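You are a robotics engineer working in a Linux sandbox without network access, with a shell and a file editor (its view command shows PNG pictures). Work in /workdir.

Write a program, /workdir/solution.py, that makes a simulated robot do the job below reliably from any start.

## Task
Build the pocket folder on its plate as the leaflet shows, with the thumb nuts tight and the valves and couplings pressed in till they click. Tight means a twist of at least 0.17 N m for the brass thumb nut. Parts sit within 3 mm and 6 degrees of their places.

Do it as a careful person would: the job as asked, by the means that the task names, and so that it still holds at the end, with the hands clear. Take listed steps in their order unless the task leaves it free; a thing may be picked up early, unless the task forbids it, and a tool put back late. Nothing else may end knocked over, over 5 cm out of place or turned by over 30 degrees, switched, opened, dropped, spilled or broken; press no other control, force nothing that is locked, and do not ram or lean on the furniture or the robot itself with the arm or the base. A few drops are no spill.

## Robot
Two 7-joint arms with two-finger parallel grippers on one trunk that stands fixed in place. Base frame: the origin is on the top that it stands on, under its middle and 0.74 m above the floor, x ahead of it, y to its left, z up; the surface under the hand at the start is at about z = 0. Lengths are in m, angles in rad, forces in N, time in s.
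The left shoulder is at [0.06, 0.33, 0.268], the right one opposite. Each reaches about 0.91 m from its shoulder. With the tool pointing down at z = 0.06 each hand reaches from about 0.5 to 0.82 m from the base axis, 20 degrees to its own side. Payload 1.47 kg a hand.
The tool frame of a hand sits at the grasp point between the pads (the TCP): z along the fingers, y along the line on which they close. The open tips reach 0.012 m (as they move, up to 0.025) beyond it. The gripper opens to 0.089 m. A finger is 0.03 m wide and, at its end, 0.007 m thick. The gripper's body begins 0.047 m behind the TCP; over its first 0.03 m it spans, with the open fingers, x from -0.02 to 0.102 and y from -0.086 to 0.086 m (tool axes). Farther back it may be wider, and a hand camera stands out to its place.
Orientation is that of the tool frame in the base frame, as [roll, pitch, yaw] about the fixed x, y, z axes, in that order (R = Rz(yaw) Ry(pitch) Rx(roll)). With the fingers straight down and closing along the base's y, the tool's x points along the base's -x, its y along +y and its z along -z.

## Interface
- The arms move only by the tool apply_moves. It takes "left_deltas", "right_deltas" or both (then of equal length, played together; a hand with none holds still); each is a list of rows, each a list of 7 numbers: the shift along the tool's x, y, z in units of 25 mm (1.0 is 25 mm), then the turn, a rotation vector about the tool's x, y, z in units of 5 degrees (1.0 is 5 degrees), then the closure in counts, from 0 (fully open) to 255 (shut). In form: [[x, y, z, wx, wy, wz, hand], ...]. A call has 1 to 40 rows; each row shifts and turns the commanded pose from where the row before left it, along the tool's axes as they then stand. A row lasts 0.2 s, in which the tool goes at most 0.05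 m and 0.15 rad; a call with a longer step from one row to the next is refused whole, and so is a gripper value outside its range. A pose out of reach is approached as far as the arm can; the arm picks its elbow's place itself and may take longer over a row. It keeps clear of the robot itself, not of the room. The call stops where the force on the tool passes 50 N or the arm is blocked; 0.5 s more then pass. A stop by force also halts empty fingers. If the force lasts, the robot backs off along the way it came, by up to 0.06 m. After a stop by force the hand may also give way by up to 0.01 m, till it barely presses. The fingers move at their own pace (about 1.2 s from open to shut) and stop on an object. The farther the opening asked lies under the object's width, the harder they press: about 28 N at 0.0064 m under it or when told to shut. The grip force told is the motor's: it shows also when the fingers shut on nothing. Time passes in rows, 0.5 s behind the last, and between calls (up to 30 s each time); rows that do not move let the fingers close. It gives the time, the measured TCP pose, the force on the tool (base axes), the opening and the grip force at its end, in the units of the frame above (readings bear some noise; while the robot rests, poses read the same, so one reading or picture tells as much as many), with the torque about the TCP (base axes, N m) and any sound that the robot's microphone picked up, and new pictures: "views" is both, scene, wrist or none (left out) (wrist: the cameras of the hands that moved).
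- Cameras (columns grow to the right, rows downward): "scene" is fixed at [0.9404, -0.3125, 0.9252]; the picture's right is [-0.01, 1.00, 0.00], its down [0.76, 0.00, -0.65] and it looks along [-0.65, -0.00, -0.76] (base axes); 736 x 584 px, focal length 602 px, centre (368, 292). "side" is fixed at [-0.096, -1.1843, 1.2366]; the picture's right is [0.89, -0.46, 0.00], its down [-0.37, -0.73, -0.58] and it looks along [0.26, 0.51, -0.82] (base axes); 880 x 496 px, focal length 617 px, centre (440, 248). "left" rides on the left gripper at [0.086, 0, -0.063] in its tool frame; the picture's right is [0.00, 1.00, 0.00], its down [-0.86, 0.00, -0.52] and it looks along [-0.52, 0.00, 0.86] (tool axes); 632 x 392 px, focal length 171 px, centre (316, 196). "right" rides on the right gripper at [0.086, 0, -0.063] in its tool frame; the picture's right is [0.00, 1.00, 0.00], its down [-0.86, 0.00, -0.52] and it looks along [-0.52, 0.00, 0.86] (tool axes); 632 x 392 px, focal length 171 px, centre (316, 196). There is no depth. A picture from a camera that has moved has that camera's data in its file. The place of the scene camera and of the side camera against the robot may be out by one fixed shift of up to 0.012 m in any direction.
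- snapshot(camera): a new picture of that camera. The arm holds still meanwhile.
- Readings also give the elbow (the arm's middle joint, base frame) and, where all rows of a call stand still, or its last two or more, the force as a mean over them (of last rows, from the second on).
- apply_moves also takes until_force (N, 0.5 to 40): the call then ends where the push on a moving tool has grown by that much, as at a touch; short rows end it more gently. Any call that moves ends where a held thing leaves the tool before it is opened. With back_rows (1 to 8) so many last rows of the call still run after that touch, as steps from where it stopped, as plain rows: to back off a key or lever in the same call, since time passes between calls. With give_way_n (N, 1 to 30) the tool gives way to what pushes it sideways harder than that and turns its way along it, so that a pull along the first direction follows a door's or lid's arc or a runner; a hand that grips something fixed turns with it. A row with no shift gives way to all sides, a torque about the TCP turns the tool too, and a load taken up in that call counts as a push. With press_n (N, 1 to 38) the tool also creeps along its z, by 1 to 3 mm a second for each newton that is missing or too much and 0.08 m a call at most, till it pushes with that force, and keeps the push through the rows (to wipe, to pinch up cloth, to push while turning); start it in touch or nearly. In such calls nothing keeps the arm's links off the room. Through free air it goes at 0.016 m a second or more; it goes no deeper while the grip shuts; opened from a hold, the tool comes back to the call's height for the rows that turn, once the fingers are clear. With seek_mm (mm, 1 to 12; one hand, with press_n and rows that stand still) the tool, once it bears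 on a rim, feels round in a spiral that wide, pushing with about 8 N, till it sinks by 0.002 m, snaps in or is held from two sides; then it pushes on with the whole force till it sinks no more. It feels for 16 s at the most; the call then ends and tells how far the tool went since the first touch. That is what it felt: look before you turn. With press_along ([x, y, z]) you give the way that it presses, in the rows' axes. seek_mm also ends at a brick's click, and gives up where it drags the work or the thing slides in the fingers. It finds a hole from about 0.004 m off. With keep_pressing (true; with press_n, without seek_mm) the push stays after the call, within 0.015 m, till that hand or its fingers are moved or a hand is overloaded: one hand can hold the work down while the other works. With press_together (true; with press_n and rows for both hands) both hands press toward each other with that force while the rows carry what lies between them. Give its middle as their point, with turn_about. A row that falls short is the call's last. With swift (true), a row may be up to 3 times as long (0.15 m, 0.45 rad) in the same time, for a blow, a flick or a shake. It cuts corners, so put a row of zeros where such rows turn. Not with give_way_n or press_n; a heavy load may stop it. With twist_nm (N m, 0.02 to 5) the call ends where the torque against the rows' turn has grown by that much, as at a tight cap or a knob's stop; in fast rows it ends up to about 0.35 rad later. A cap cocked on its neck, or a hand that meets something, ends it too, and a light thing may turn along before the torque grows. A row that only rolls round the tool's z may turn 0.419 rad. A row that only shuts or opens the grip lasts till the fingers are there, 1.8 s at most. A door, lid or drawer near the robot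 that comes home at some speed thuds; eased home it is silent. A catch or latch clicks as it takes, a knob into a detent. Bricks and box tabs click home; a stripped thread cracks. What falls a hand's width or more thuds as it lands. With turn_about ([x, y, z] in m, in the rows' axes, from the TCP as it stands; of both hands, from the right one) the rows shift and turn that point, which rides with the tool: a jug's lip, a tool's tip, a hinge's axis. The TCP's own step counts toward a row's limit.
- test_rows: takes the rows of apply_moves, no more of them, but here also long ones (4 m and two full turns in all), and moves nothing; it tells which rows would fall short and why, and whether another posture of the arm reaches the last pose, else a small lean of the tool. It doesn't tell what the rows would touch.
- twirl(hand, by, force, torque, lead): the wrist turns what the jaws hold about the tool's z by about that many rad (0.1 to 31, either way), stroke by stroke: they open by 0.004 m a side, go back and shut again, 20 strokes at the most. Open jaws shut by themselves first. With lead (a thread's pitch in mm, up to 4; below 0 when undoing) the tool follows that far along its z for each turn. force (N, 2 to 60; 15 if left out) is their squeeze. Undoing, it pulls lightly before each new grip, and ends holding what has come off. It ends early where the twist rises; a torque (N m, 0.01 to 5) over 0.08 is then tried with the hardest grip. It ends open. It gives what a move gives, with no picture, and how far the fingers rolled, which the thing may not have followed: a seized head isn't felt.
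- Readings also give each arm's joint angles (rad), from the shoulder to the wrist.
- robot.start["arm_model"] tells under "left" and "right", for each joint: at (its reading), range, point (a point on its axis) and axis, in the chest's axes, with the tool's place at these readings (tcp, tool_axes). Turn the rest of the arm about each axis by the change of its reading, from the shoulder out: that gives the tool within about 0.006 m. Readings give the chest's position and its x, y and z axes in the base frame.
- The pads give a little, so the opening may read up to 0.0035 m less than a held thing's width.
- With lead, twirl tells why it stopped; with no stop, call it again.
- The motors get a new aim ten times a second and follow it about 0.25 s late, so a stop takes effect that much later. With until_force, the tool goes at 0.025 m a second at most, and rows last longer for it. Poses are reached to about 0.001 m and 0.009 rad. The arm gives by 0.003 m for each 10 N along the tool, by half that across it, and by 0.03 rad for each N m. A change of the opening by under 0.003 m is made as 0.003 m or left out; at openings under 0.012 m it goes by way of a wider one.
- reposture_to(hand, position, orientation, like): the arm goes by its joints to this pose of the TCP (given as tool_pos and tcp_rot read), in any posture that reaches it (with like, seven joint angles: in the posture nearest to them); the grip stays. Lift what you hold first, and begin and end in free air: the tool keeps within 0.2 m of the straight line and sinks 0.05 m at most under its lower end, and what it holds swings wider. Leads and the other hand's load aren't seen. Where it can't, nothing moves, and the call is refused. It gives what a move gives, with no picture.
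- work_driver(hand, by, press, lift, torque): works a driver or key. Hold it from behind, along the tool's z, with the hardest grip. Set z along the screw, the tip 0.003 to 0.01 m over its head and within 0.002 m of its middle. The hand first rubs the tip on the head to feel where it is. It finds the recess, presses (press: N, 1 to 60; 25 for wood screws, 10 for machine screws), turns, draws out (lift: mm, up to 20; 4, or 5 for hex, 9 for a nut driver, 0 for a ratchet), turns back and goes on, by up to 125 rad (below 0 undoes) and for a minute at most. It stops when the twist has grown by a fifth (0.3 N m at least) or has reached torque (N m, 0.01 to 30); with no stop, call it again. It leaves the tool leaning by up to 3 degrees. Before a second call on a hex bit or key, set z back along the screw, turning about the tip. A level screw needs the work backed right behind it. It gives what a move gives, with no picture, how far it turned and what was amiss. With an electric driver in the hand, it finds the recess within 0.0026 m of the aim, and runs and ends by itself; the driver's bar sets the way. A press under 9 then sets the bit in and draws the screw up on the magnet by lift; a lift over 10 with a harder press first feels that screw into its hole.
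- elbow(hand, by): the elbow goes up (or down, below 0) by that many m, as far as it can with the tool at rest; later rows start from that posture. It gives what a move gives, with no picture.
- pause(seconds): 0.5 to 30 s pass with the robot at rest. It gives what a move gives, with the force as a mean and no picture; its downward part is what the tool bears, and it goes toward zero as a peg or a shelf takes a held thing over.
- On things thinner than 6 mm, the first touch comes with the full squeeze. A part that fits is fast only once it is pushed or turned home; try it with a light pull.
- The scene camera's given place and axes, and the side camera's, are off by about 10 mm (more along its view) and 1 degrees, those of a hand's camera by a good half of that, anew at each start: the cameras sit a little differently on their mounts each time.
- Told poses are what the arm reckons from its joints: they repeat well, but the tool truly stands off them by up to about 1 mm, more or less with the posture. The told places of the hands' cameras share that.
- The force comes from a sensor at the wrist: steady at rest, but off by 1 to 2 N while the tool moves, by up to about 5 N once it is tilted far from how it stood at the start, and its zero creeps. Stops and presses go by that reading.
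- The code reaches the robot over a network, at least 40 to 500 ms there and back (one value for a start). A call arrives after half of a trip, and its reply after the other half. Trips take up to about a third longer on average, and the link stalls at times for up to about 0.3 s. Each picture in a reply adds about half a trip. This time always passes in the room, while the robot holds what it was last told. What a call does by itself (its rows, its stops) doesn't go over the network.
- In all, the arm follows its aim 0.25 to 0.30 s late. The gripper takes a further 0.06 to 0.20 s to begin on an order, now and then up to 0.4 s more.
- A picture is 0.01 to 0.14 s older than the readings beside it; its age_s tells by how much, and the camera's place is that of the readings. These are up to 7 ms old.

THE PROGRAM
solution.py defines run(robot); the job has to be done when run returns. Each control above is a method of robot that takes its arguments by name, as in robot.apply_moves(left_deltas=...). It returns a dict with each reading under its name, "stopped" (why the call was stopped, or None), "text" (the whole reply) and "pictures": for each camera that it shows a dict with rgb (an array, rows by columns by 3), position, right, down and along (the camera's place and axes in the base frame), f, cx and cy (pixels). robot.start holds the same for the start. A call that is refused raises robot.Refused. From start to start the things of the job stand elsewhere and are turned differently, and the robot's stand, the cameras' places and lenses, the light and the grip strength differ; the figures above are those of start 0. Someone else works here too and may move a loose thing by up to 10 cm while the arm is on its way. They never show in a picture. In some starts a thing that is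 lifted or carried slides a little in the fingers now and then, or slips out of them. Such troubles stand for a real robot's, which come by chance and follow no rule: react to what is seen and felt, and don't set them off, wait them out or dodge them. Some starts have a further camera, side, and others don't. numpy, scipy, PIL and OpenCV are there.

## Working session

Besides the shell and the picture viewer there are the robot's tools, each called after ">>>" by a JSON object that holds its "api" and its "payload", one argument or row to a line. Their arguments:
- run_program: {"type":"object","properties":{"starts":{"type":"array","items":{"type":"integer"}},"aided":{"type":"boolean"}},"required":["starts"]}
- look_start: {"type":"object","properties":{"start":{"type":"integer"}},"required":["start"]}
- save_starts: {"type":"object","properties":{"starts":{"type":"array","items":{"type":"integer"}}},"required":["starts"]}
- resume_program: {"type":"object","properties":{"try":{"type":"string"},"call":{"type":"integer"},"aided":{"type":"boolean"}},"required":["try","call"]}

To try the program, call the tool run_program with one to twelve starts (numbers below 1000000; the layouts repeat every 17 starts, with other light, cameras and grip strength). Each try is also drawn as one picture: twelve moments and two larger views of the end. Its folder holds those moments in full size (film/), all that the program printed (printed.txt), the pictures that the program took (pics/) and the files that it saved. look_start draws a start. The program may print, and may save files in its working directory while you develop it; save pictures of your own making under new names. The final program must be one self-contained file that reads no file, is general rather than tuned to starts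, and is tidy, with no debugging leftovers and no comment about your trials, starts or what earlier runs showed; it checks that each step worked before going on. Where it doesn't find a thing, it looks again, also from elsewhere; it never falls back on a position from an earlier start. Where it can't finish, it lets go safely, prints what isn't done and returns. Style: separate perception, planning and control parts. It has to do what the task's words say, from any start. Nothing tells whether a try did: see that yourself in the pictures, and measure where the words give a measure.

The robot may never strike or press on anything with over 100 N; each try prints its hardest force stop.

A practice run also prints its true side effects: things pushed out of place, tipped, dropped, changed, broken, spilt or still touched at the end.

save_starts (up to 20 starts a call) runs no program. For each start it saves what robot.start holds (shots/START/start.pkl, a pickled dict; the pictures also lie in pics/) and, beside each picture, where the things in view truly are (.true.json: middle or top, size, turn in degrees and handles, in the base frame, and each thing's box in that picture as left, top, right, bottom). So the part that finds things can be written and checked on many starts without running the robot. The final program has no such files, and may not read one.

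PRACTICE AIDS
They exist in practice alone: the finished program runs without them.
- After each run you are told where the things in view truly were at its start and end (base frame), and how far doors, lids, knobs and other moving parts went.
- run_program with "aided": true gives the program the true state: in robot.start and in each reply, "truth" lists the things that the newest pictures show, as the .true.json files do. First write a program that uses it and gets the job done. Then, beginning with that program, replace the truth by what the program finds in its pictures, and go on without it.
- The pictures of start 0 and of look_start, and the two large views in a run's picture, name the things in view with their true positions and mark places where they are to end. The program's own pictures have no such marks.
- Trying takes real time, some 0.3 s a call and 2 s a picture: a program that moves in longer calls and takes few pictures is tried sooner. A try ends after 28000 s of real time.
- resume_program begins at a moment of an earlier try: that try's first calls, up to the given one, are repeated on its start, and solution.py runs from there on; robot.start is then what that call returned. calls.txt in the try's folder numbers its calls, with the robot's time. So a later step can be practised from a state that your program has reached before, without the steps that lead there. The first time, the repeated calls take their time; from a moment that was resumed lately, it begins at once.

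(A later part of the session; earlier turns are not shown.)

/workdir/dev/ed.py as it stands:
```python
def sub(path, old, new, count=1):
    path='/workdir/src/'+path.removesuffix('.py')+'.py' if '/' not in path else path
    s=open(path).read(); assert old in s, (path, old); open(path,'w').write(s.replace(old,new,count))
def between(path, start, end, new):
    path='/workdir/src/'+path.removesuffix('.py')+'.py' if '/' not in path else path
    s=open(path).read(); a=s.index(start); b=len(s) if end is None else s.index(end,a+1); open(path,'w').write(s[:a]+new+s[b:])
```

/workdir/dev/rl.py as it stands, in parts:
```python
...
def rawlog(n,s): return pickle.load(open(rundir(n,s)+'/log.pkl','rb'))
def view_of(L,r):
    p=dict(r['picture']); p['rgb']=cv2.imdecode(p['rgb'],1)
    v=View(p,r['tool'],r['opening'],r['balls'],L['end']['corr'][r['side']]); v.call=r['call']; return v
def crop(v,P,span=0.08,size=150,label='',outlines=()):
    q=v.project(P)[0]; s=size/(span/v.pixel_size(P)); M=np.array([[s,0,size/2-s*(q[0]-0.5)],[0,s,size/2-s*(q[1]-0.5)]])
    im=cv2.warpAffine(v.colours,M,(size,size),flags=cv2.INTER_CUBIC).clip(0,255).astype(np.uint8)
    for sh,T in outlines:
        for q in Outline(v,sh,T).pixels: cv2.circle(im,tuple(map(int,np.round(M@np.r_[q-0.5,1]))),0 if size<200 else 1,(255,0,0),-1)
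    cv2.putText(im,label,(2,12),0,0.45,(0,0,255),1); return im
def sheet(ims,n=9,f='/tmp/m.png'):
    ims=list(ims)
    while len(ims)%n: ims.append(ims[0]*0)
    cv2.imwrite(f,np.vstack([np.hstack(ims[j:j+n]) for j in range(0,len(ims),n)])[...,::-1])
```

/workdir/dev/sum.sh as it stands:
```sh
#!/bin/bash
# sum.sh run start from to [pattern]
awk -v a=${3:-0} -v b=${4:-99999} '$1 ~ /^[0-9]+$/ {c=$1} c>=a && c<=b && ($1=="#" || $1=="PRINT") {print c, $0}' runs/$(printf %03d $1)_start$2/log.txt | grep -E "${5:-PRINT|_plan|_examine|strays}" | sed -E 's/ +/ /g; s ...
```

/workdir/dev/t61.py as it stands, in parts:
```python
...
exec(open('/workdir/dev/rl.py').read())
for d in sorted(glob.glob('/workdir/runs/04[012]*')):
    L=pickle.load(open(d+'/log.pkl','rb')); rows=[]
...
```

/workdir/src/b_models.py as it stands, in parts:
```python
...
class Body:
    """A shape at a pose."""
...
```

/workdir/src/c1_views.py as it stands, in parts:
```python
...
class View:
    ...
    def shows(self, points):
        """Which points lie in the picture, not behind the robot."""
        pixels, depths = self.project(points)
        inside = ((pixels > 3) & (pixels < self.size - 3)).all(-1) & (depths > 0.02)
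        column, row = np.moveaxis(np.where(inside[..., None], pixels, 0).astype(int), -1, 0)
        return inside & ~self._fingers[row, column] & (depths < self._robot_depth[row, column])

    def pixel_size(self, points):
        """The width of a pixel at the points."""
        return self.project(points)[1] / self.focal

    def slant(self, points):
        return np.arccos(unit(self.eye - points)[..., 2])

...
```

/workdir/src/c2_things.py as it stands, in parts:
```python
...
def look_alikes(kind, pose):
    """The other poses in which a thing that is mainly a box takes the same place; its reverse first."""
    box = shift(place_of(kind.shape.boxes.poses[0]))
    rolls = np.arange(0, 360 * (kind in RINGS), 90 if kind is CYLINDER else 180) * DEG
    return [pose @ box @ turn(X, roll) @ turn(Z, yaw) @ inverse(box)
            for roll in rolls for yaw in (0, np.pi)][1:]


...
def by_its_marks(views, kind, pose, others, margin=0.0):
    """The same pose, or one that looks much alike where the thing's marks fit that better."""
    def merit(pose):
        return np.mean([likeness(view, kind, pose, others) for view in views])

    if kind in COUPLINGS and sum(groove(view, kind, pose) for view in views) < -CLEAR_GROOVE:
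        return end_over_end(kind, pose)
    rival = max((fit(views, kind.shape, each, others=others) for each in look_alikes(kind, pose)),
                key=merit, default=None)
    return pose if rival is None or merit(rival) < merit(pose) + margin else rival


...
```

>>> {"api": "run_program", "payload": {
  "starts": [127,128,129,130,131,132,133,134,135,136]
}}

```text
start 127: the program ran to its end; ended at 3490 s after 1779 calls; force stops 1, the hardest at 50 N; side effects: none; picture: runs/044_start127/film.png
truly, at the start (base frame, m): pocket template middle [0.471, 0.521, 0.013], turned -178.0 degrees; long folding bar middle [0.267, 0.514, 0.014], turned 0.0 degrees; air cylinder middle [0.074, 0.118, 0.015], turned 114.0 degrees; short folding bar middle [0.068, 0.46, 0.014], turned -89.0 degrees; air cylinder middle [0.257, -0.164, 0.015], turned -139.0 degrees; short folding bar middle [0.068, 0.538, 0.014], turned -70.0 degrees; air cylinder middle [0.308, -0.063, 0.015], turned -179.0 degrees; long folding bar middle [0.223, 0.599, 0.014], turned 137.0 degrees; air cylinder middle [0.512, -0.281, 0.015], turned 98.0 degrees; air manifold middle [0.423, 0.66, 0.011], turned -38.0 degrees; brass thumb nut middle [0.155, 0.292, 0.007], turned -157.0 degrees; throttle valve middle [0.374, -0.209, 0.007], turned 131.0 degrees; brass thumb nut middle [0.61, -0.128, 0.007], turned -31.0 degrees; throttle valve middle [0.099, -0.153, 0.007], turned 82.0 degrees; brass thumb nut middle [0.303, -0.252, 0.007], turned 173.0 degrees; throttle valve middle [0.504, 0.12, 0.007], turned -79.0 degrees
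truly, at the end (base frame, m): pocket template middle [0.344, 0.2, 0.027], turned -90.0 degrees; long folding bar middle [0.358, 0.119, 0.028], turned 177.0 degrees; air cylinder middle [0.24, 0.255, 0.029], turned 63.0 degrees; short folding bar middle [0.274, 0.162, 0.028], turned 117.0 degrees; air cylinder middle [0.356, 0.081, 0.029], turned 177.0 degrees; short folding bar middle [0.274, 0.238, 0.028], turned 63.0 degrees; air cylinder middle [0.356, 0.32, 0.029], turned 3.0 degrees; long folding bar middle [0.358, 0.281, 0.028], turned 3.0 degrees; air cylinder middle [0.24, 0.145, 0.029], turned 116.0 degrees; air manifold middle [0.449, 0.201, 0.025], turned -90.0 degrees; brass thumb nut middle [0.354, 0.05, 0.051], turned -27.0 degrees; throttle valve middle [0.356, 0.318, 0.051], turned -88.0 degrees; brass thumb nut middle [0.212, 0.269, 0.051], turned 48.0 degrees; throttle valve middle [0.242, 0.253, 0.051], turned -23.0 degrees; brass thumb nut middle [0.354, 0.35, 0.051], turned -67.0 degrees; throttle valve middle [0.242, 0.147, 0.051], turned -6.0 degrees
[92] template: it doesn't lie where it was seen
[123] long bar: the long bar slipped out of the fingers
[202] short bar: the short bar slipped out of the fingers
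[225] short bar: the short bar slipped out of the fingers
[284] cylinder: the cylinder slipped out of the fingers
[335] cylinder: the cylinder slipped out of the fingers
[506] thumb nut: INJ [0.32 0.31]
[541] thumb nut: it has been laid down and must be looked at anew
[562] thumb nut: the thumb nut slipped out of the fingers
[710] thumb nut: INJ [0.29 0.19]
[739] thumb nut: it has been laid down and must be looked at anew
[766] thumb nut: it has been laid down and must be looked at anew
[893] thumb nut: the right hand fell short of its goal
[911] thumb nut: the right hand fell short of its goal
[930] thumb nut: the left hand fell short of its goal
[950] thumb nut: the left hand fell short of its goal
[1218] valve: INJ [0.25 0.19]
[1704] green coupling: the green coupling slipped out of the fingers
[1768] The folder is built.
[1768] fitted 20, clock 3490 cpu 532 real 3535 views 249

start 128: the program ran to its end; ended at 3055 s after 1347 calls; force stops 0; side effects: none; picture: runs/044_start128/film.png
truly, at the start (base frame, m): pocket template middle [0.386, 0.406, 0.013], turned -171.0 degrees; long folding bar middle [0.232, 0.389, 0.014], turned 68.0 degrees; air cylinder middle [0.118, 0.035, 0.015], turned 32.0 degrees; short folding bar middle [0.527, 0.566, 0.014], turned -76.0 degrees; air cylinder middle [0.32, -0.202, 0.015], turned -174.0 degrees; short folding bar middle [0.13, 0.231, 0.014], turned 124.0 degrees; air cylinder middle [0.095, -0.133, 0.015], turned 20.0 degrees; long folding bar middle [0.047, 0.515, 0.014], turned -24.0 degrees; air cylinder middle [0.346, -0.293, 0.015], turned 110.0 degrees; air manifold middle [0.333, 0.581, 0.011], turned -11.0 degrees; brass thumb nut middle [0.545, -0.087, 0.007], turned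 -18.0 degrees; throttle valve middle [0.26, -0.228, 0.007], turned 69.0 degrees; brass thumb nut middle [0.29, -0.391, 0.007], turned -87.0 degrees; throttle valve middle [0.365, -0.476, 0.007], turned -76.0 degrees; brass thumb nut middle [0.177, -0.126, 0.007], turned 94.0 degrees; throttle valve middle [0.512, -0.335, 0.007], turned -33.0 degrees
truly, at the end (base frame, m): pocket template middle [0.345, 0.101, 0.027], turned -90.0 degrees; long folding bar middle [0.358, 0.019, 0.028], turned 177.0 degrees; air cylinder middle [0.118, 0.035, 0.015], turned 32.0 degrees; short folding bar middle [0.38, 0.152, 0.031], turned 34.0 degrees; air cylinder middle [0.32, -0.202, 0.015], turned -174.0 degrees; short folding bar middle [0.275, 0.138, 0.028], turned 64.0 degrees; air cylinder middle [0.095, -0.133, 0.015], turned 20.0 degrees; long folding bar middle [0.358, 0.182, 0.028], turned 3.0 degrees; air cylinder middle [0.346, -0.293, 0.015], turned 110.0 degrees; air manifold middle [0.333, 0.581, 0.011], turned -11.0 degrees; brass thumb nut middle [0.545, -0.087, 0.007], turned -18.0 degrees; throttle valve middle [0.26, -0.228, 0.007], turned 69.0 degrees; brass thumb nut middle [0.29, -0.391, 0.007], turned -87.0 degrees; throttle valve middle [0.365, -0.476, 0.007], turned -76.0 degrees; brass thumb nut middle [0.177, -0.126, 0.007], turned 94.0 degrees; throttle valve middle [0.512, -0.335, 0.007], turned -33.0 degrees
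[156] long bar: it lies otherwise than it seemed
[202] short bar: INJ [0.4  0.17]
[422] no view: the right arm found no way
[446] short bar: it lies otherwise than it seemed
[485] short bar: it lies otherwise than it seemed
[541] no view: the left arm found no way
[670] short bar: it lies otherwise than it seemed
[986] short bar: it lies otherwise than it seemed
[1158] short bar: it lies otherwise than it seemed
[1177] short bar: it lies otherwise than it seemed
[1338] Stopped: no short bar was found that can be taken.
[1340] Not done: bar 3, cylinder 1, cylinder 2, cylinder 3, cylinder 4, thumb nut 1, thumb nut 2, thumb nut 3, thumb nut 4, valve 1, valve 2, valve 3, valve 4, the manifold, the red coupling, the green coupling.
[1340] fitted 4, clock 3055 cpu 979 real 3484 views 332

start 129: the program ran to its end; ended at 4626 s after 2581 calls; force stops 0; side effects: none; picture: runs/044_start129/film.png
truly, at the start (base frame, m): pocket template middle [0.466, 0.436, 0.013], turned 157.0 degrees; long folding bar middle [0.263, 0.385, 0.014], turned -53.0 degrees; air cylinder middle [0.354, -0.361, 0.015], turned -177.0 degrees; short folding bar middle [0.339, 0.599, 0.014], turned 114.0 degrees; air cylinder middle [0.054, -0.12, 0.015], turned -132.0 degrees; short folding bar middle [0.027, 0.142, 0.014], turned -23.0 degrees; air cylinder middle [0.105, -0.202, 0.015], turned 76.0 degrees; long folding bar middle [0.125, 0.462, 0.014], turned -143.0 degrees; air cylinder middle [0.228, -0.264, 0.015], turned -153.0 degrees; air manifold middle [0.24, 0.573, 0.011], turned 121.0 degrees; brass thumb nut middle [0.47, -0.036, 0.007], turned -164.0 degrees; throttle valve middle [0.474, -0.16, 0.007], turned 40.0 degrees; brass thumb nut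 middle [0.238, -0.129, 0.007], turned 3.0 degrees; throttle valve middle [0.375, -0.096, 0.007], turned -178.0 degrees; brass thumb nut middle [0.471, -0.091, 0.007], turned 174.0 degrees; throttle valve middle [0.175, -0.41, 0.007], turned -66.0 degrees
truly, at the end (base frame, m): pocket template middle [0.294, 0.101, 0.027], turned -90.0 degrees; long folding bar middle [0.308, 0.181, 0.028], turned 3.0 degrees; air cylinder middle [0.306, 0.219, 0.029], turned 3.0 degrees; short folding bar middle [0.224, 0.062, 0.028], turned 116.0 degrees; air cylinder middle [0.189, 0.156, 0.029], turned 64.0 degrees; short folding bar middle [0.224, 0.139, 0.028], turned 64.0 degrees; air cylinder middle [0.306, -0.02, 0.029], turned 177.0 degrees; long folding bar middle [0.308, 0.02, 0.028], turned 177.0 degrees; air cylinder middle [0.19, 0.045, 0.029], turned 117.0 degrees; air manifold middle [0.24, 0.573, 0.011], turned 121.0 degrees; brass thumb nut middle [0.304, -0.05, 0.051], turned 157.0 degrees; throttle valve middle [0.306, 0.216, 0.051], turned -98.0 degrees; brass thumb nut middle [0.162, 0.169, 0.051], turned -50.0 degrees; throttle valve middle [0.192, 0.046, 0.051], turned -28.0 degrees; brass thumb nut middle [0.162, 0.031, 0.051], turned -168.0 degrees; throttle valve middle [0.347, 0.087, 0.035], turned -109.0 degrees
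[159] long bar: INJ [0.27 0.  ]
[208] short bar: INJ [0.28 0.09]
[329] cylinder: INJ [0.28 0.12]
[795] valve: the valve slipped out of the fingers
[796] no view: the left arm was stopped on its way
[814] valve: it lies otherwise than it seemed
[855] valve: INJ [0.35 0.09]
[1201] valve: the valve slipped out of the fingers
[1305] valve: it is held the wrong way round
[1333] valve: INJ [0.26 0.1 ]
[1400] valve: the valve slipped out of the fingers
[1652] no view: the right arm found no way
[1710] valve: the valve slipped out of the fingers
[1783] valve: INJ [0.37 0.1 ]
[2147] no view: the right arm found no way
[2462] Stopped: no valve was found that can be taken.
[2463] Not done: valve 4, the manifold, the red coupling, the green coupling.
[2463] fitted 16, clock 4626 cpu 696 real 4560 views 436

start 130: the program ran to its end; ended at 2654 s after 1351 calls; force stops 1, the hardest at 50 N; side effects: none; picture: runs/044_start130/film.png
truly, at the start (base frame, m): pocket template middle [0.463, 0.461, 0.013], turned 3.0 degrees; long folding bar middle [0.18, 0.505, 0.014], turned 96.0 degrees; air cylinder middle [0.118, 0.217, 0.015], turned 87.0 degrees; short folding bar middle [0.267, 0.563, 0.014], turned 134.0 degrees; air cylinder middle [0.097, -0.158, 0.015], turned 72.0 degrees; short folding bar middle [0.148, 0.384, 0.014], turned -67.0 degrees; air cylinder middle [0.489, -0.221, 0.015], turned 77.0 degrees; long folding bar middle [0.356, 0.471, 0.014], turned 83.0 degrees; air cylinder middle [0.076, 0.085, 0.015], turned -175.0 degrees; air manifold middle [0.18, 0.7, 0.011], turned -36.0 degrees; brass thumb nut middle [0.362, 0.001, 0.007], turned -14.0 degrees; throttle valve middle [0.136, -0.068, 0.007], turned -150.0 degrees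; brass thumb nut middle [0.28, -0.035, 0.007], turned -170.0 degrees; throttle valve middle [0.191, -0.189, 0.007], turned 71.0 degrees; brass thumb nut middle [0.366, -0.143, 0.007], turned -86.0 degrees; throttle valve middle [0.517, 0.163, 0.007], turned -16.0 degrees
truly, at the end (base frame, m): pocket template middle [0.345, 0.199, 0.027], turned -90.0 degrees; long folding bar middle [0.359, 0.119, 0.028], turned 177.0 degrees; air cylinder middle [0.357, 0.081, 0.029], turned 176.0 degrees; short folding bar middle [0.274, 0.238, 0.028], turned 63.0 degrees; air cylinder middle [0.24, 0.255, 0.029], turned 63.0 degrees; short folding bar middle [0.274, 0.162, 0.028], turned 117.0 degrees; air cylinder middle [0.356, 0.319, 0.029], turned 3.0 degrees; long folding bar middle [0.358, 0.281, 0.028], turned 3.0 degrees; air cylinder middle [0.239, 0.145, 0.029], turned 116.0 degrees; air manifold middle [0.449, 0.201, 0.025], turned -90.0 degrees; brass thumb nut middle [0.354, 0.05, 0.051], turned 28.0 degrees; throttle valve middle [0.357, 0.317, 0.051], turned -15.0 degrees; brass thumb nut middle [0.212, 0.131, 0.051], turned -116.0 degrees; throttle valve middle [0.357, 0.084, 0.051], turned 14.0 degrees; brass thumb nut middle [0.354, 0.35, 0.051], turned -91.0 degrees; throttle valve middle [0.242, 0.254, 0.051], turned 2.0 degrees
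[154] long bar: INJ [0.33 0.24]
[265] short bar: INJ [0.37 0.24]
[340] cylinder: INJ [0.36 0.21]
[376] cylinder: it has been laid down and must be looked at anew
[465] thumb nut: the fingers shut to 16.4 mm, not 23.5 mm
[868] valve: INJ [0.4  0.27]
[1034] valve: INJ [0.36 0.22]
[1158] red coupling: INJ [0.3  0.18]
[1305] green coupling: it has been laid down and must be looked at anew
[1345] The folder is built.
[1345] fitted 20, clock 2654 cpu 256 real 2766 views 159

start 131: the program ran to its end; ended at 1456 s after 700 calls; force stops 0; side effects: none; picture: runs/044_start131/film.png
truly, at the start (base frame, m): pocket template middle [0.435, 0.56, 0.013], turned -38.0 degrees; long folding bar middle [0.018, 0.512, 0.014], turned -80.0 degrees; air cylinder middle [0.327, -0.171, 0.015], turned -8.0 degrees; short folding bar middle [0.246, 0.696, 0.014], turned 145.0 degrees; air cylinder middle [0.096, 0.0, 0.015], turned 9.0 degrees; short folding bar middle [0.119, 0.491, 0.014], turned 173.0 degrees; air cylinder middle [0.285, -0.065, 0.015], turned 86.0 degrees; long folding bar middle [0.529, 0.782, 0.014], turned 144.0 degrees; air cylinder middle [0.246, -0.181, 0.015], turned 40.0 degrees; air manifold middle [0.311, 0.815, 0.011], turned 65.0 degrees; brass thumb nut middle [0.397, -0.114, 0.007], turned 96.0 degrees; throttle valve middle [0.517, 0.058, 0.007], turned 57.0 degrees; brass thumb nut middle [0.106, 0.24, 0.007], turned 129.0 degrees; throttle valve middle [0.467, -0.125, 0.007], turned -38.0 degrees; brass thumb nut middle [0.176, -0.012, 0.007], turned -116.0 degrees; throttle valve middle [0.208, 0.03, 0.007], turned -143.0 degrees
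truly, at the end (base frame, m): pocket template middle [0.345, 0.3, 0.027], turned -90.0 degrees; long folding bar middle [0.359, 0.219, 0.028], turned 177.0 degrees; air cylinder middle [0.24, 0.245, 0.029], turned 116.0 degrees; short folding bar middle [0.274, 0.338, 0.028], turned 63.0 degrees; air cylinder middle [0.394, 0.644, 0.044], turned -120.0 degrees; short folding bar middle [0.274, 0.262, 0.028], turned 116.0 degrees; air cylinder middle [0.356, 0.419, 0.029], turned 3.0 degrees; long folding bar middle [0.358, 0.381, 0.028], turned 3.0 degrees; air cylinder middle [0.239, 0.356, 0.029], turned 63.0 degrees; air manifold middle [0.311, 0.815, 0.011], turned 65.0 degrees; brass thumb nut middle [0.397, -0.114, 0.007], turned 96.0 degrees; throttle valve middle [0.517, 0.058, 0.007], turned 57.0 degrees; brass thumb nut middle [0.106, 0.24, 0.007], turned 129.0 degrees; throttle valve middle [0.467, -0.125, 0.007], turned -38.0 degrees; brass thumb nut middle [0.176, -0.012, 0.007], turned -116.0 degrees; throttle valve middle [0.208, 0.03, 0.007], turned -143.0 degrees
[209] long bar: INJ [0.24 0.25]
[322] cylinder: INJ [0.3  0.32]
[369] cylinder: INJ [0.26 0.41]
[451] cylinder: it has been laid down and must be looked at anew
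[481] cylinder: INJ [0.25 0.26]
[515] cylinder: it has been laid down and must be looked at anew
[529] cylinder: it lies otherwise than it seemed
[544] cylinder: it lies otherwise than it seemed
[558] cylinder: it lies otherwise than it seemed
[574] cylinder: it lies otherwise than it seemed
[590] cylinder: it lies otherwise than it seemed
[604] cylinder: it lies otherwise than it seemed
[620] cylinder: it lies otherwise than it seemed
[636] cylinder: it lies otherwise than it seemed
[649] cylinder: it lies otherwise than it seemed
[664] cylinder: it lies otherwise than it seemed
[678] cylinder: it lies otherwise than it seemed
[688] Stopped: a cylinder could not be fitted.
[689] Not done: cylinder 4, thumb nut 1, thumb nut 2, thumb nut 3, thumb nut 4, valve 1, valve 2, valve 3, valve 4, the manifold, the red coupling, the green coupling.
[689] fitted 8, clock 1456 cpu 324 real 1779 views 140

start 132: the program ran to its end; ended at 3066 s after 1662 calls; force stops 1, the hardest at 50 N; side effects: none; picture: runs/044_start132/film.png
truly, at the start (base frame, m): pocket template middle [0.444, 0.46, 0.013], turned -86.0 degrees; long folding bar middle [0.031, 0.156, 0.014], turned 75.0 degrees; air cylinder middle [0.284, -0.212, 0.015], turned -16.0 degrees; short folding bar middle [0.283, 0.392, 0.014], turned 54.0 degrees; air cylinder middle [0.504, -0.413, 0.015], turned 111.0 degrees; short folding bar middle [0.266, 0.494, 0.014], turned -119.0 degrees; air cylinder middle [0.575, -0.248, 0.015], turned -114.0 degrees; long folding bar middle [0.464, 0.342, 0.014], turned -162.0 degrees; air cylinder middle [0.334, -0.321, 0.015], turned -87.0 degrees; air manifold middle [0.298, 0.628, 0.011], turned 170.0 degrees; brass thumb nut middle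 [0.125, 0.213, 0.007], turned -132.0 degrees; throttle valve middle [0.116, -0.22, 0.007], turned -119.0 degrees; brass thumb nut middle [0.301, -0.473, 0.007], turned -10.0 degrees; throttle valve middle [0.107, -0.084, 0.007], turned 8.0 degrees; brass thumb nut middle [0.221, -0.275, 0.007], turned -75.0 degrees; throttle valve middle [0.185, -0.426, 0.007], turned -102.0 degrees
truly, at the end (base frame, m): pocket template middle [0.343, 0.101, 0.027], turned -90.0 degrees; long folding bar middle [0.358, 0.019, 0.028], turned 177.0 degrees; air cylinder middle [0.239, 0.045, 0.029], turned 116.0 degrees; short folding bar middle [0.273, 0.062, 0.028], turned 117.0 degrees; air cylinder middle [0.357, 0.22, 0.029], turned 3.0 degrees; short folding bar middle [0.274, 0.139, 0.028], turned 63.0 degrees; air cylinder middle [0.239, 0.156, 0.029], turned 63.0 degrees; long folding bar middle [0.359, 0.181, 0.028], turned 3.0 degrees; air cylinder middle [0.356, -0.02, 0.029], turned 177.0 degrees; air manifold middle [0.449, 0.1, 0.025], turned -90.0 degrees; brass thumb nut middle [0.354, -0.05, 0.051], turned 84.0 degrees; throttle valve middle [0.241, 0.046, 0.051], turned 53.0 degrees; brass thumb nut middle [0.212, 0.031, 0.051], turned 74.0 degrees; throttle valve middle [0.356, -0.017, 0.051], turned 50.0 degrees; brass thumb nut middle [0.212, 0.169, 0.051], turned 163.0 degrees; throttle valve middle [0.241, 0.155, 0.051], turned -144.0 degrees
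[346] cylinder: INJ [0.35 0.06]
[381] cylinder: it has been laid down and must be looked at anew
[424] thumb nut: INJ [0.31 0.12]
[786] thumb nut: INJ [0.27 0.05]
[910] valve: INJ [0.31 0.09]
[1032] valve: it doesn't lie where it was seen
[1098] valve: it has been laid down and must be looked at anew
[1204] valve: INJ [0.27 0.08]
[1339] manifold: INJ [0.31 0.12]
[1368] manifold: it has been laid down and must be looked at anew
[1456] red coupling: INJ [0.37 0.14]
[1592] green coupling: it doesn't lie where it was seen
[1654] The folder is built.
[1654] fitted 20, clock 3066 cpu 320 real 3173 views 214

start 133: the program ran to its end; ended at 1285 s after 649 calls; force stops 0; side effects: none; picture: runs/044_start133/film.png
truly, at the start (base frame, m): pocket template middle [0.369, 0.479, 0.013], turned -4.0 degrees; long folding bar middle [0.261, 0.725, 0.014], turned -14.0 degrees; air cylinder middle [0.035, -0.142, 0.015], turned -31.0 degrees; short folding bar middle [0.377, 0.622, 0.014], turned -177.0 degrees; air cylinder middle [0.321, -0.119, 0.015], turned -170.0 degrees; short folding bar middle [0.231, 0.575, 0.014], turned -32.0 degrees; air cylinder middle [0.229, -0.117, 0.015], turned -140.0 degrees; long folding bar middle [0.089, 0.53, 0.014], turned -157.0 degrees; air cylinder middle [0.609, -0.071, 0.015], turned -159.0 degrees; air manifold middle [0.489, 0.608, 0.011], turned 8.0 degrees; brass thumb nut middle [0.133, 0.251, 0.007], turned -101.0 degrees; throttle valve middle [0.137, -0.082, 0.007], turned 127.0 degrees; brass thumb nut middle [0.124, -0.229, 0.007], turned 9.0 degrees; throttle valve middle [0.349, -0.23, 0.007], turned -141.0 degrees; brass thumb nut middle [0.295, -0.293, 0.007], turned 143.0 degrees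; throttle valve middle [0.28, -0.044, 0.007], turned -68.0 degrees
truly, at the end (base frame, m): pocket template middle [0.344, 0.2, 0.027], turned -90.0 degrees; long folding bar middle [0.358, 0.281, 0.028], turned 3.0 degrees; air cylinder middle [0.24, 0.673, 0.044], turned 0.0 degrees; short folding bar middle [0.273, 0.239, 0.028], turned 63.0 degrees; air cylinder middle [0.239, 0.257, 0.029], turned 64.0 degrees; short folding bar middle [0.273, 0.163, 0.028], turned 116.0 degrees; air cylinder middle [0.356, 0.32, 0.029], turned 3.0 degrees; long folding bar middle [0.358, 0.119, 0.028], turned 177.0 degrees; air cylinder middle [0.239, 0.146, 0.029], turned 117.0 degrees; air manifold middle [0.489, 0.608, 0.011], turned 8.0 degrees; brass thumb nut middle [0.133, 0.251, 0.007], turned -101.0 degrees; throttle valve middle [0.137, -0.082, 0.007], turned 127.0 degrees; brass thumb nut middle [0.124, -0.229, 0.007], turned 9.0 degrees; throttle valve middle [0.349, -0.23, 0.007], turned -141.0 degrees; brass thumb nut middle [0.295, -0.293, 0.007], turned 143.0 degrees; throttle valve middle [0.28, -0.044, 0.007], turned -68.0 degrees
[247] cylinder: INJ [0.31 0.16]
[281] cylinder: it has been laid down and must be looked at anew
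[346] cylinder: it doesn't lie where it was seen
[364] cylinder: the cylinder slipped out of the fingers
[396] cylinder: the cylinder slipped out of the fingers
[442] cylinder: it has been laid down and must be looked at anew
[463] cylinder: the cylinder slipped out of the fingers
[493] cylinder: it has been laid down and must be looked at anew
[506] cylinder: it lies otherwise than it seemed
[523] cylinder: it lies otherwise than it seemed
[539] cylinder: it lies otherwise than it seemed
[555] cylinder: it lies otherwise than it seemed
[571] cylinder: it lies otherwise than it seemed
[584] cylinder: it lies otherwise than it seemed
[601] cylinder: it doesn't lie where it was seen
[633] cylinder: it has been laid down and must be looked at anew
[646] Stopped: a cylinder could not be fitted.
[647] Not done: cylinder 4, thumb nut 1, thumb nut 2, thumb nut 3, thumb nut 4, valve 1, valve 2, valve 3, valve 4, the manifold, the red coupling, the green coupling.
[647] fitted 8, clock 1285 cpu 288 real 1637 views 124

start 134: the program ran to its end; ended at 3202 s after 1529 calls; force stops 0; side effects: none; picture: runs/044_start134/film.png
truly, at the start (base frame, m): pocket template middle [0.411, 0.444, 0.013], turned 31.0 degrees; long folding bar middle [0.238, 0.421, 0.014], turned -168.0 degrees; air cylinder middle [0.08, 0.089, 0.015], turned 140.0 degrees; short folding bar middle [0.151, 0.529, 0.014], turned 82.0 degrees; air cylinder middle [0.104, -0.057, 0.015], turned -82.0 degrees; short folding bar middle [0.419, 0.624, 0.014], turned 180.0 degrees; air cylinder middle [0.289, -0.209, 0.015], turned -9.0 degrees; long folding bar middle [0.237, 0.654, 0.014], turned -110.0 degrees; air cylinder middle [0.46, -0.295, 0.015], turned 42.0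 degrees; air manifold middle [0.422, 0.571, 0.011], turned 3.0 degrees; brass thumb nut middle [0.207, -0.068, 0.007], turned -136.0 degrees; throttle valve middle [0.326, -0.094, 0.007], turned 113.0 degrees; brass thumb nut middle [0.376, -0.094, 0.007], turned -22.0 degrees; throttle valve middle [0.531, -0.157, 0.007], turned -54.0 degrees; brass thumb nut middle [0.257, -0.295, 0.007], turned 98.0 degrees; throttle valve middle [0.352, -0.159, 0.007], turned 88.0 degrees
truly, at the end (base frame, m): pocket template middle [0.344, 0.149, 0.027], turned -90.0 degrees; long folding bar middle [0.358, 0.069, 0.028], turned 177.0 degrees; air cylinder middle [0.239, 0.095, 0.029], turned 116.0 degrees; short folding bar middle [0.274, 0.112, 0.028], turned 117.0 degrees; air cylinder middle [0.24, 0.206, 0.029], turned 63.0 degrees; short folding bar middle [0.274, 0.188, 0.028], turned 65.0 degrees; air cylinder middle [0.357, 0.27, 0.029], turned 3.0 degrees; long folding bar middle [0.359, 0.232, 0.028], turned 3.0 degrees; air cylinder middle [0.356, 0.031, 0.029], turned 177.0 degrees; air manifold middle [0.449, 0.151, 0.025], turned -90.0 degrees; brass thumb nut middle [0.212, 0.081, 0.051], turned -93.0 degrees; throttle valve middle [0.357, 0.267, 0.051], turned -114.0 degrees; brass thumb nut middle [0.354, 0.3, 0.051], turned 6.0 degrees; throttle valve middle [0.241, 0.096, 0.052], turned 35.0 degrees; brass thumb nut middle [0.354, 0.0, 0.051], turned 72.0 degrees; throttle valve middle [0.242, 0.204, 0.051], turned -55.0 degrees
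[229] cylinder: INJ [0.36 0.17]
[339] thumb nut: INJ [0.37 0.18]
[686] thumb nut: INJ [0.3  0.17]
[878] thumb nut: INJ [0.3  0.13]
[918] thumb nut: the left hand met something on its way
[1170] valve: the left hand met something on its way
[1191] valve: it has been laid down and must be looked at anew
[1265] manifold: INJ [0.32 0.19]
[1299] manifold: it has been laid down and must be looked at anew
[1364] red coupling: INJ [0.33 0.13]
[1521] The folder is built.
[1521] fitted 20, clock 3202 cpu 279 real 3162 views 207

start 135: the program ran to its end; ended at 1754 s after 749 calls; force stops 0; side effects: none; picture: runs/044_start135/film.png
truly, at the start (base frame, m): pocket template middle [0.445, 0.446, 0.013], turned 93.0 degrees; long folding bar middle [0.173, 0.436, 0.014], turned 17.0 degrees; air cylinder middle [0.02, -0.115, 0.015], turned -90.0 degrees; short folding bar middle [0.262, 0.664, 0.014], turned -18.0 degrees; air cylinder middle [0.245, -0.156, 0.015], turned 94.0 degrees; short folding bar middle [0.091, 0.153, 0.014], turned 162.0 degrees; air cylinder middle [0.097, 0.054, 0.015], turned -147.0 degrees; long folding bar middle [0.293, 0.439, 0.014], turned -18.0 degrees; air cylinder middle [0.255, -0.335, 0.015], turned -51.0 degrees; air manifold middle [0.419, 0.624, 0.011], turned -59.0 degrees; brass thumb nut middle [0.152, -0.127, 0.007], turned 22.0 degrees; throttle valve middle [0.401, -0.302, 0.007], turned 162.0 degrees; brass thumb nut middle [0.375, -0.155, 0.007], turned 7.0 degrees; throttle valve middle [0.363, -0.235, 0.007], turned 154.0 degrees; brass thumb nut middle [0.29, -0.098, 0.007], turned -38.0 degrees; throttle valve middle [0.22, -0.244, 0.007], turned -166.0 degrees
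truly, at the end (base frame, m): pocket template middle [0.345, 0.151, 0.027], turned -90.0 degrees; long folding bar middle [0.359, 0.07, 0.028], turned 177.0 degrees; air cylinder middle [0.225, 0.599, 0.015], turned 90.0 degrees; short folding bar middle [0.273, 0.112, 0.028], turned 117.0 degrees; air cylinder middle [0.357, 0.269, 0.029], turned 4.0 degrees; short folding bar middle [0.275, 0.188, 0.028], turned 63.0 degrees; air cylinder middle [0.239, 0.094, 0.029], turned 118.0 degrees; long folding bar middle [0.359, 0.231, 0.028], turned 3.0 degrees; air cylinder middle [0.24, 0.206, 0.029], turned 63.0 degrees; air manifold middle [0.419, 0.624, 0.011], turned -59.0 degrees; brass thumb nut middle [0.152, -0.127, 0.007], turned 22.0 degrees; throttle valve middle [0.401, -0.302, 0.007], turned 162.0 degrees; brass thumb nut middle [0.375, -0.155, 0.007], turned 7.0 degrees; throttle valve middle [0.363, -0.235, 0.007], turned 154.0 degrees; brass thumb nut middle [0.29, -0.098, 0.007], turned -38.0 degrees; throttle valve middle [0.22, -0.244, 0.007], turned -166.0 degrees
[215] long bar: INJ [0.42 0.16]
[266] short bar: INJ [0.26 0.07]
[350] cylinder: it lies otherwise than it seemed
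[378] cylinder: INJ [0.37 0.19]
[462] cylinder: INJ [0.38 0.08]
[492] cylinder: it has been laid down and must be looked at anew
[506] cylinder: it lies otherwise than it seemed
[523] cylinder: it lies otherwise than it seemed
[540] cylinder: it lies otherwise than it seemed
[557] cylinder: it lies otherwise than it seemed
[595] cylinder: it lies otherwise than it seemed
[626] cylinder: it has been laid down and must be looked at anew
[650] cylinder: it lies otherwise than it seemed
[666] cylinder: it lies otherwise than it seemed
[682] cylinder: it lies otherwise than it seemed
[697] cylinder: it lies otherwise than it seemed
[731] Stopped: a cylinder could not be fitted.
[732] Not done: cylinder 4, thumb nut 1, thumb nut 2, thumb nut 3, thumb nut 4, valve 1, valve 2, valve 3, valve 4, the manifold, the red coupling, the green coupling.
[732] fitted 8, clock 1753 cpu 311 real 1928 views 133

start 136: the program ran to its end; ended at 1347 s after 617 calls; force stops 0; side effects: none; picture: runs/044_start136/film.png
truly, at the start (base frame, m): pocket template middle [0.391, 0.017, 0.013], turned 21.0 degrees; long folding bar middle [0.064, -0.148, 0.014], turned -103.0 degrees; air cylinder middle [0.233, -0.559, 0.015], turned -174.0 degrees; short folding bar middle [0.255, 0.103, 0.014], turned -95.0 degrees; air cylinder middle [0.117, -0.537, 0.015], turned -94.0 degrees; short folding bar middle [0.119, 0.012, 0.014], turned 76.0 degrees; air cylinder middle [0.337, -0.756, 0.015], turned -90.0 degrees; long folding bar middle [0.225, -0.017, 0.014], turned 122.0 degrees; air cylinder middle [0.123, -0.838, 0.015], turned 15.0 degrees; air manifold middle [0.428, 0.191, 0.011], turned 0.0 degrees; brass thumb nut middle [0.114, -0.406, 0.007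], turned 101.0 degrees; throttle valve middle [0.524, -0.49, 0.007], turned 128.0 degrees; brass thumb nut middle [0.419, -0.721, 0.007], turned 70.0 degrees; throttle valve middle [0.132, -0.627, 0.007], turned -134.0 degrees; brass thumb nut middle [0.31, -0.632, 0.007], turned 118.0 degrees; throttle valve middle [0.152, -0.763, 0.007], turned -122.0 degrees
truly, at the end (base frame, m): pocket template middle [0.345, -0.3, 0.027], turned -90.0 degrees; long folding bar middle [0.359, -0.38, 0.028], turned 177.0 degrees; air cylinder middle [0.239, -0.355, 0.029], turned 117.0 degrees; short folding bar middle [0.274, -0.261, 0.028], turned 63.0 degrees; air cylinder middle [0.194, 0.043, 0.044], turned -120.0 degrees; short folding bar middle [0.274, -0.338, 0.028], turned 116.0 degrees; air cylinder middle [0.356, -0.18, 0.029], turned 3.0 degrees; long folding bar middle [0.358, -0.219, 0.028], turned 3.0 degrees; air cylinder middle [0.24, -0.245, 0.029], turned 64.0 degrees; air manifold middle [0.428, 0.191, 0.011], turned 0.0 degrees; brass thumb nut middle [0.114, -0.406, 0.007], turned 101.0 degrees; throttle valve middle [0.524, -0.49, 0.007], turned 128.0 degrees; brass thumb nut middle [0.419, -0.721, 0.007], turned 70.0 degrees; throttle valve middle [0.132, -0.627, 0.007], turned -134.0 degrees; brass thumb nut middle [0.31, -0.632, 0.007], turned 118.0 degrees; throttle valve middle [0.152, -0.763, 0.007], turned -122.0 degrees
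[107] long bar: it doesn't lie where it was seen
[125] long bar: INJ [ 0.24 -0.29]
[292] cylinder: INJ [ 0.31 -0.26]
[366] cylinder: INJ [ 0.26 -0.37]
[395] cylinder: it has been laid down and must be looked at anew
[413] cylinder: it lies otherwise than it seemed
[428] cylinder: it lies otherwise than it seemed
[449] cylinder: it lies otherwise than it seemed
[463] cylinder: it lies otherwise than it seemed
[479] cylinder: it lies otherwise than it seemed
[495] cylinder: it lies otherwise than it seemed
[515] cylinder: it lies otherwise than it seemed
[532] cylinder: it lies otherwise than it seemed
[547] cylinder: it lies otherwise than it seemed
[564] cylinder: it lies otherwise than it seemed
[579] cylinder: it lies otherwise than it seemed
[595] cylinder: it lies otherwise than it seemed
[608] Stopped: a cylinder could not be fitted.
[610] Not done: cylinder 4, thumb nut 1, thumb nut 2, thumb nut 3, thumb nut 4, valve 1, valve 2, valve 3, valve 4, the manifold, the red coupling, the green coupling.
[610] fitted 8, clock 1347 cpu 258 real 1632 views 120
```

```bash
cd /workdir; grep LOST /tmp/t63.txt; wc -l /tmp/t63.txt; tail -18 /tmp/p3.txt | cut -c1-150; sed -i "s#glob.glob('/workdir/runs/04\[012\]\*')#glob.glob('/workdir/runs/'+sys.argv[1])#" dev/t61.py; OMP_NUM_THREADS=1 python dev/t61.py '044_start13[1356]' | sed -e 's/vc[0-9]*:[-.0-9]* //g'; W=140 dev/sum.sh 44 135 460 740 "PRINT|_plan|_examine|confirm"
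```

```text
43 042_start119 773 thumb nut 0.9 None LOST
184 042_start126 952 thumb nut 0.78 None LOST
92 /tmp/t63.txt
53 thumb nut left c8.2 tilt0 op12 at [0.086 0.189 0.007] 0.7s
53 relays 5 total 72
54 relays 3 total 57
55 thumb nut left c8.1 tilt-0 op12 at [0.133 0.097 0.007] 0.5s
55 relays 4 total 50
56 relays 3 total 47
40 relays 2 total 17
58 relays 4 total 41
59 short bar left c8.2 tilt-0 op12 at [0.068 0.541 0.013] 0.3s
59 relays 4 total 44
43 relays 5 total 32
61 relays 4 total 48
45 relays 5 total 54
63 relays 6 total 62
47 relays 4 total 60
48 relays 6 total 77
66 relays 4 total 37
50 relays 1 total 32
044_start131 gc312:.25 gc338:.23 gc357:.25 gc389:.13 gc413:.21 gc433:.14 gc471:.27 gc*501:-.03 gc*529:-.58 gc*544:-.27 gc*558:-.29 gc*574:-.58 gc*590:-.61 gc*604:-.59 gc*620:-.28 gc*636:-.32 gc*649:-.28 gc*664:-.36 gc*678:-.28
044_start133 gc217:.20 gc237:.30 gc*267:.22 gc295:.23 gc319:.19 gc346:-.06 gc360:.33 gc392:.24 gc*423:.19 gc456:.20 gc*480:-.00 gc*506:-.64 gc*523:-.21 gc*539:-.24 gc*555:-.62 gc*571:-.26 gc*584:-.24 gc*601:-.04 gc*619:-.02
044_start135 gc328:.25 gc350:-.60 gc363:.21 gc402:.23 gc423:.22 gc452:.23 gc*478:-.01 gc*506:-.32 gc*523:-.28 gc*540:-.27 gc*557:-.26 gc*575:-.02 gc595:-.28 gc*608:.01 gc*650:-.27 gc*666:-.18 gc*682:-.18 gc*697:-.23 gc*712:-.05
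044_start136 gc237:.31 gc256:.20 gc278:.24 gc*311:.06 gc331:.30 gc356:.18 gc*382:.05 gc*413:-.72 gc*428:-.71 gc*449:-.29 gc*463:-.25 gc*479:-.24 gc*495:-.29 gc*515:-.26 gc*532:-.31 gc*547:-.31 gc*564:-.27 gc*579:-.30 gc*595:-.27
462 PRINT cylinder: INJ [.38 .08]
474 _examine guess [.426 .097 .03] ev .71 -> ev .80 [.426 .097 .03] down [-.01 .03 1.] floor 14.2 cpu 11.4
474 _plan RELAY down [-1. -. -.] cylinder left c6.4 tilt-30 op12 at [.426 .097 .03] cpu 3.7
478 confirm True ev .71 sup 490 [.4269 .0963 .0299]
492 PRINT cylinder: it has been laid down and must be looked at anew
501 _examine guess [.234 .597 .043] ev .00 -> ev .75 [.234 .596 .012] down [1. . -.] floor -31.4 cpu 10.2
501 _plan RELAY down [-. -. -1.] cylinder left c6.2 tilt-30 op12 at [.234 .596 .012]
506 confirm True ev .81 sup 231 [.2355 .5969 .0429]
506 PRINT cylinder: it lies otherwise than it seemed
519 _examine guess [.236 .597 .043] ev .75 -> ev .80 [.234 .595 .01] down [1. -.01 -.03] floor -32.8 cpu 10.7
519 _plan RELAY down [-. -. -1.] cylinder left c9.3 tilt-30 op12 at [.234 .595 .01]
523 confirm True ev .79 sup 258 [.2372 .5979 .0419]
523 PRINT cylinder: it lies otherwise than it seemed
536 _examine guess [.237 .598 .042] ev .80 -> ev .86 [.233 .595 .01] down [1. -.01 -.05] floor -33.0 cpu 10.7
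536 _plan RELAY down [-. -. -1.] cylinder left c12.4 tilt-30 op12 at [.233 .595 .01]
540 confirm True ev .78 sup 290 [.2379 .5982 .0415]
540 PRINT cylinder: it lies otherwise than it seemed
553 _examine guess [.238 .598 .041] ev .86 -> ev .84 [.233 .595 .011] down [1. -.01 -.05] floor -32.7 cpu 10.3
553 _plan RELAY down [-. -. -1.] cylinder left c16.0 tilt-30 op12 at [.233 .595 .011]
557 confirm True ev .79 sup 307 [.2372 .5977 .0419]
557 PRINT cylinder: it lies otherwise than it seemed
571 _examine guess [.237 .598 .042] ev .84 -> ev .85 [.233 .594 .01] down [1. -.02 -.05] floor -33.5 cpu 10.9
571 _plan RELAY down [-. -. -1.] cylinder left c6.6 tilt52 op12 at [.233 .594 .01] cpu 2.7
575 confirm True ev .67 sup 285 [.2352 .5955 .0098]
590 confirm True ev .73 sup 60 [.2548 .5994 .0145]
591 _plan cylinder left c1.0 tilt-0 op12 at [.255 .599 .014]
595 confirm True ev .81 sup 124 [.2232 .5998 .0141]
595 PRINT cylinder: it lies otherwise than it seemed
605 _examine guess [.223 .6 .014] ev .00 -> ev .79 [.223 .599 .014] down [-. . 1.] floor -.9 cpu 11.2
605 _plan RELAY down [-1. -. -.] cylinder left c7.1 tilt-30 op12 at [.223 .599 .014] cpu 4.7
608 confirm True ev .79 sup 500 [.2239 .5998 .0142]
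626 PRINT cylinder: it has been laid down and must be looked at anew
645 _examine guess [.24 .593 .043] ev .00 -> ev .71 [.24 .592 .012] down [1. -.01 -.01] floor -31.5 cpu 11.8
645 _plan RELAY down [-. -. -1.] cylinder left c6.6 tilt-30 op12 at [.24 .592 .012]
650 confirm True ev .77 sup 212 [.2401 .5944 .0426]
650 PRINT cylinder: it lies otherwise than it seemed
662 _examine guess [.24 .594 .043] ev .71 -> ev .77 [.241 .594 .011] down [1. -. .05] floor -32.5 cpu 10.9
662 _plan RELAY down [-. -. -1.] cylinder left c9.6 tilt-37 op12 at [.241 .594 .011]
666 confirm True ev .69 sup 237 [.2403 .5942 .0427]
666 PRINT cylinder: it lies otherwise than it seemed
678 _examine guess [.24 .594 .043] ev .77 -> ev .78 [.241 .594 .011] down [1. -.01 .05] floor -32.8 cpu 10.1
678 _plan RELAY down [-. -. -1.] cylinder left c12.8 tilt-37 op12 at [.241 .594 .011]
682 confirm True ev .68 sup 246 [.2403 .5947 .0422]
682 PRINT cylinder: it lies otherwise than it seemed
693 _examine guess [.24 .595 .042] ev .78 -> ev .77 [.24 .595 .011] down [1. . .06] floor -33.1 cpu 10.2
693 _plan RELAY down [-. -. -1.] cylinder left c15.9 tilt-37 op12 at [.24 .595 .011]
697 confirm True ev .69 sup 230 [.2405 .5946 .0422]
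697 PRINT cylinder: it lies otherwise than it seemed
708 _examine guess [.24 .595 .042] ev .77 -> ev .71 [.24 .589 .01] down [1. . -.06] floor -32.8 cpu 10.1
708 _plan RELAY down [-. -. -1.] cylinder left c7.6 tilt52 op12 at [.24 .589 .01] cpu 1.5
712 confirm True ev .63 sup 238 [.2406 .5908 .0104]
730 confirm True ev .77 sup 60 [.2566 .5997 .0144]
731 PRINT Stopped: a cylinder could not be fitted.
732 PRINT Not done: cylinder 4, thumb nut 1, thumb nut 2, thumb nut 3, thumb nut 4, valve 1, valve 2, valve 3, valve 4, the manifold, the re
732 PRINT fitted 8, clock 1753 cpu 311 real 1928 views 133
```

```bash
cd /workdir; cat > /tmp/e.py <<'E'
exec(open('/workdir/dev/ed.py').read())
sub('c2_things','''    rival = max((fit(views, kind.shape, each, others=others) for each in look_alikes(kind, pose)),
                key=merit, default=None)
''','''    rival = max((fit(views, kind.shape, each, others=others) for each in look_alikes(kind, pose)
                 if Body(kind.shape, each).floor > -6 * MM), key=merit, default=None)
''')
E
python /tmp/e.py; W=140 dev/sum.sh 44 128 200 1340 "PRINT|_plan|_examine|confirm" | awk '!/_examine/ || /\[.3[678][0-9]* .1[3-6]/' | head -50
```

```text
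202 PRINT short bar: INJ [.4 .17]
214 _examine guess [.38 .151 .027] ev .57 -> ev .54 [.381 .151 .031] down [-.01 -. -1.] floor 16.9 cpu 8.7
422 PRINT no view: the right arm found no way
441 _plan short bar right c2.8 tilt-15 op5 at [.381 .151 .031]
446 confirm True ev .59 sup 150 [.3798 .1514 .0306]
446 PRINT short bar: it lies otherwise than it seemed
460 _examine guess [.38 .151 .031] ev .54 -> ev .57 [.381 .151 .032] down [-.02 -. -1.] floor 17.8 cpu 8.7
479 _examine guess [.38 .153 .009] ev .57 -> ev .60 [.381 .151 .032] down [-.01 -.03 -1.] floor 17.6 cpu 6.6
479 _plan short bar right c3.4 tilt14 op5 at [.381 .151 .032]
485 confirm True ev .64 sup 167 [.3802 .1516 .0317]
485 PRINT short bar: it lies otherwise than it seemed
497 _examine guess [.38 .152 .032] ev .60 -> ev .57 [.381 .152 .03] down [. . -1.] floor 16.9 cpu 9.1
541 PRINT no view: the left arm found no way
663 _examine guess [.365 .135 .025] ev .36 -> ev .63 [.381 .152 .032] down [-.01 -.02 -1.] floor 17.8 cpu 8.3
663 _plan short bar right c3.9 tilt16 op7 at [.381 .152 .032]
670 confirm True ev .66 sup 192 [.3804 .1522 .0318]
670 PRINT short bar: it lies otherwise than it seemed
682 _examine guess [.38 .152 .032] ev .63 -> ev .57 [.381 .151 .032] down [-.02 -.01 -1.] floor 17.5 cpu 8.6
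737 _plan short bar right c3.2 tilt-15 op12 at [.13 .231 .013] cpu 3.2
741 confirm True ev .72 sup 758 [.1299 .2309 .0134]
783 _examine guess [.385 .15 .029] ev .53 -> ev .56 [.381 .151 .032] down [-.01 -.01 -1.] floor 18.0 cpu 8.3
801 _examine guess [.378 .152 .011] ev .47 -> ev .50 [.381 .152 .032] down [-.02 -.01 -1.] floor 17.8 cpu 5.9
978 _plan short bar left c3.2 tilt-15 op5 at [.381 .151 .032] cpu 163.8
986 confirm True ev .56 sup 162 [.3814 .1515 .0318]
986 PRINT short bar: it lies otherwise than it seemed
995 _examine guess [.381 .151 .032] ev .56 -> ev .54 [.381 .151 .032] down [-.01 -.02 -1.] floor 18.1 cpu 8.1
1150 _examine guess [.381 .152 .028] ev .50 -> ev .59 [.381 .151 .032] down [-.01 -.03 -1.] floor 17.8 cpu 8.4
1150 _plan short bar right c3.0 tilt-14 op5 at [.381 .151 .032] cpu 31.1
1158 confirm True ev .61 sup 199 [.3806 .1521 .0318]
1158 PRINT short bar: it lies otherwise than it seemed
1171 _examine guess [.381 .152 .032] ev .59 -> ev .58 [.381 .151 .032] down [-.02 -.01 -1.] floor 17.8 cpu 8.5
1171 _plan short bar right c3.2 tilt16 op5 at [.381 .151 .032]
1177 confirm True ev .61 sup 176 [.3802 .152 .0318]
1177 PRINT short bar: it lies otherwise than it seemed
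1189 _examine guess [.38 .152 .032] ev .58 -> ev .55 [.38 .152 .03] down [-. -. -1.] floor 17.0 cpu 8.4
1279 _examine guess [.381 .152 .027] ev .54 -> ev .58 [.381 .151 .032] down [-.01 -.02 -1.] floor 17.6 cpu 8.1
1338 PRINT Stopped: no short bar was found that can be taken.
1340 PRINT Not done: bar 3, cylinder 1, cylinder 2, cylinder 3, cylinder 4, thumb nut 1, thumb nut 2, thumb nut 3, thumb nut 4, valve 1, val
1340 PRINT fitted 4, clock 3055 cpu 979 real 3484 views 332
```

```bash
cd /workdir; W=140 dev/sum.sh 44 129 1780 2470 "PRINT|_plan|_examine|confirm" | awk '!/_examine/ || /\[.3[345][0-9]* .0[7-9]/' | head -20; sed -i 's/<41/<44/' dev/t58.py; cp data/exams.pkl data/exams_41.pkl; python dev/t58.py; cat > /tmp/a.py <<'E'
exec(open('/workdir/dev/rl.py').read())
ims=[]
for s,P,a,span in ((128,(0.38,0.152,0.025),203,0.12),(129,(0.347,0.087,0.03),1784,0.09)):
    L=rawlog(44,s); P=np.array(P); n=0
    for r in L['views']:
        if r['call']<a or n>=6: continue
        v=view_of(L,r)
        if v.shows(P[None])[0] and v.pixel_size(P)<1.1*MM and v.slant(P)<50*DEG: ims.append(crop(v,P,span,230,'%d %d'%(s,r['call']))); n+=1
sheet(ims,6)
E
OMP_NUM_THREADS=1 python /tmp/a.py
```

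```text
1783 PRINT valve: INJ [.37 .1]
2147 PRINT no view: the right arm found no way
2462 PRINT Stopped: no valve was found that can be taken.
2463 PRINT Not done: valve 4, the manifold, the red coupling, the green coupling.
2463 PRINT fitted 16, clock 4626 cpu 696 real 4560 views 436
163 [('rack', 0), ('template', 0), ('long bar', 6), ('short bar', 44), ('cylinder', 67), ('thumb nut', 12), ('manifold', 4), ('valve', 25), ('red coupling', 3), ('green coupling', 2)]
```

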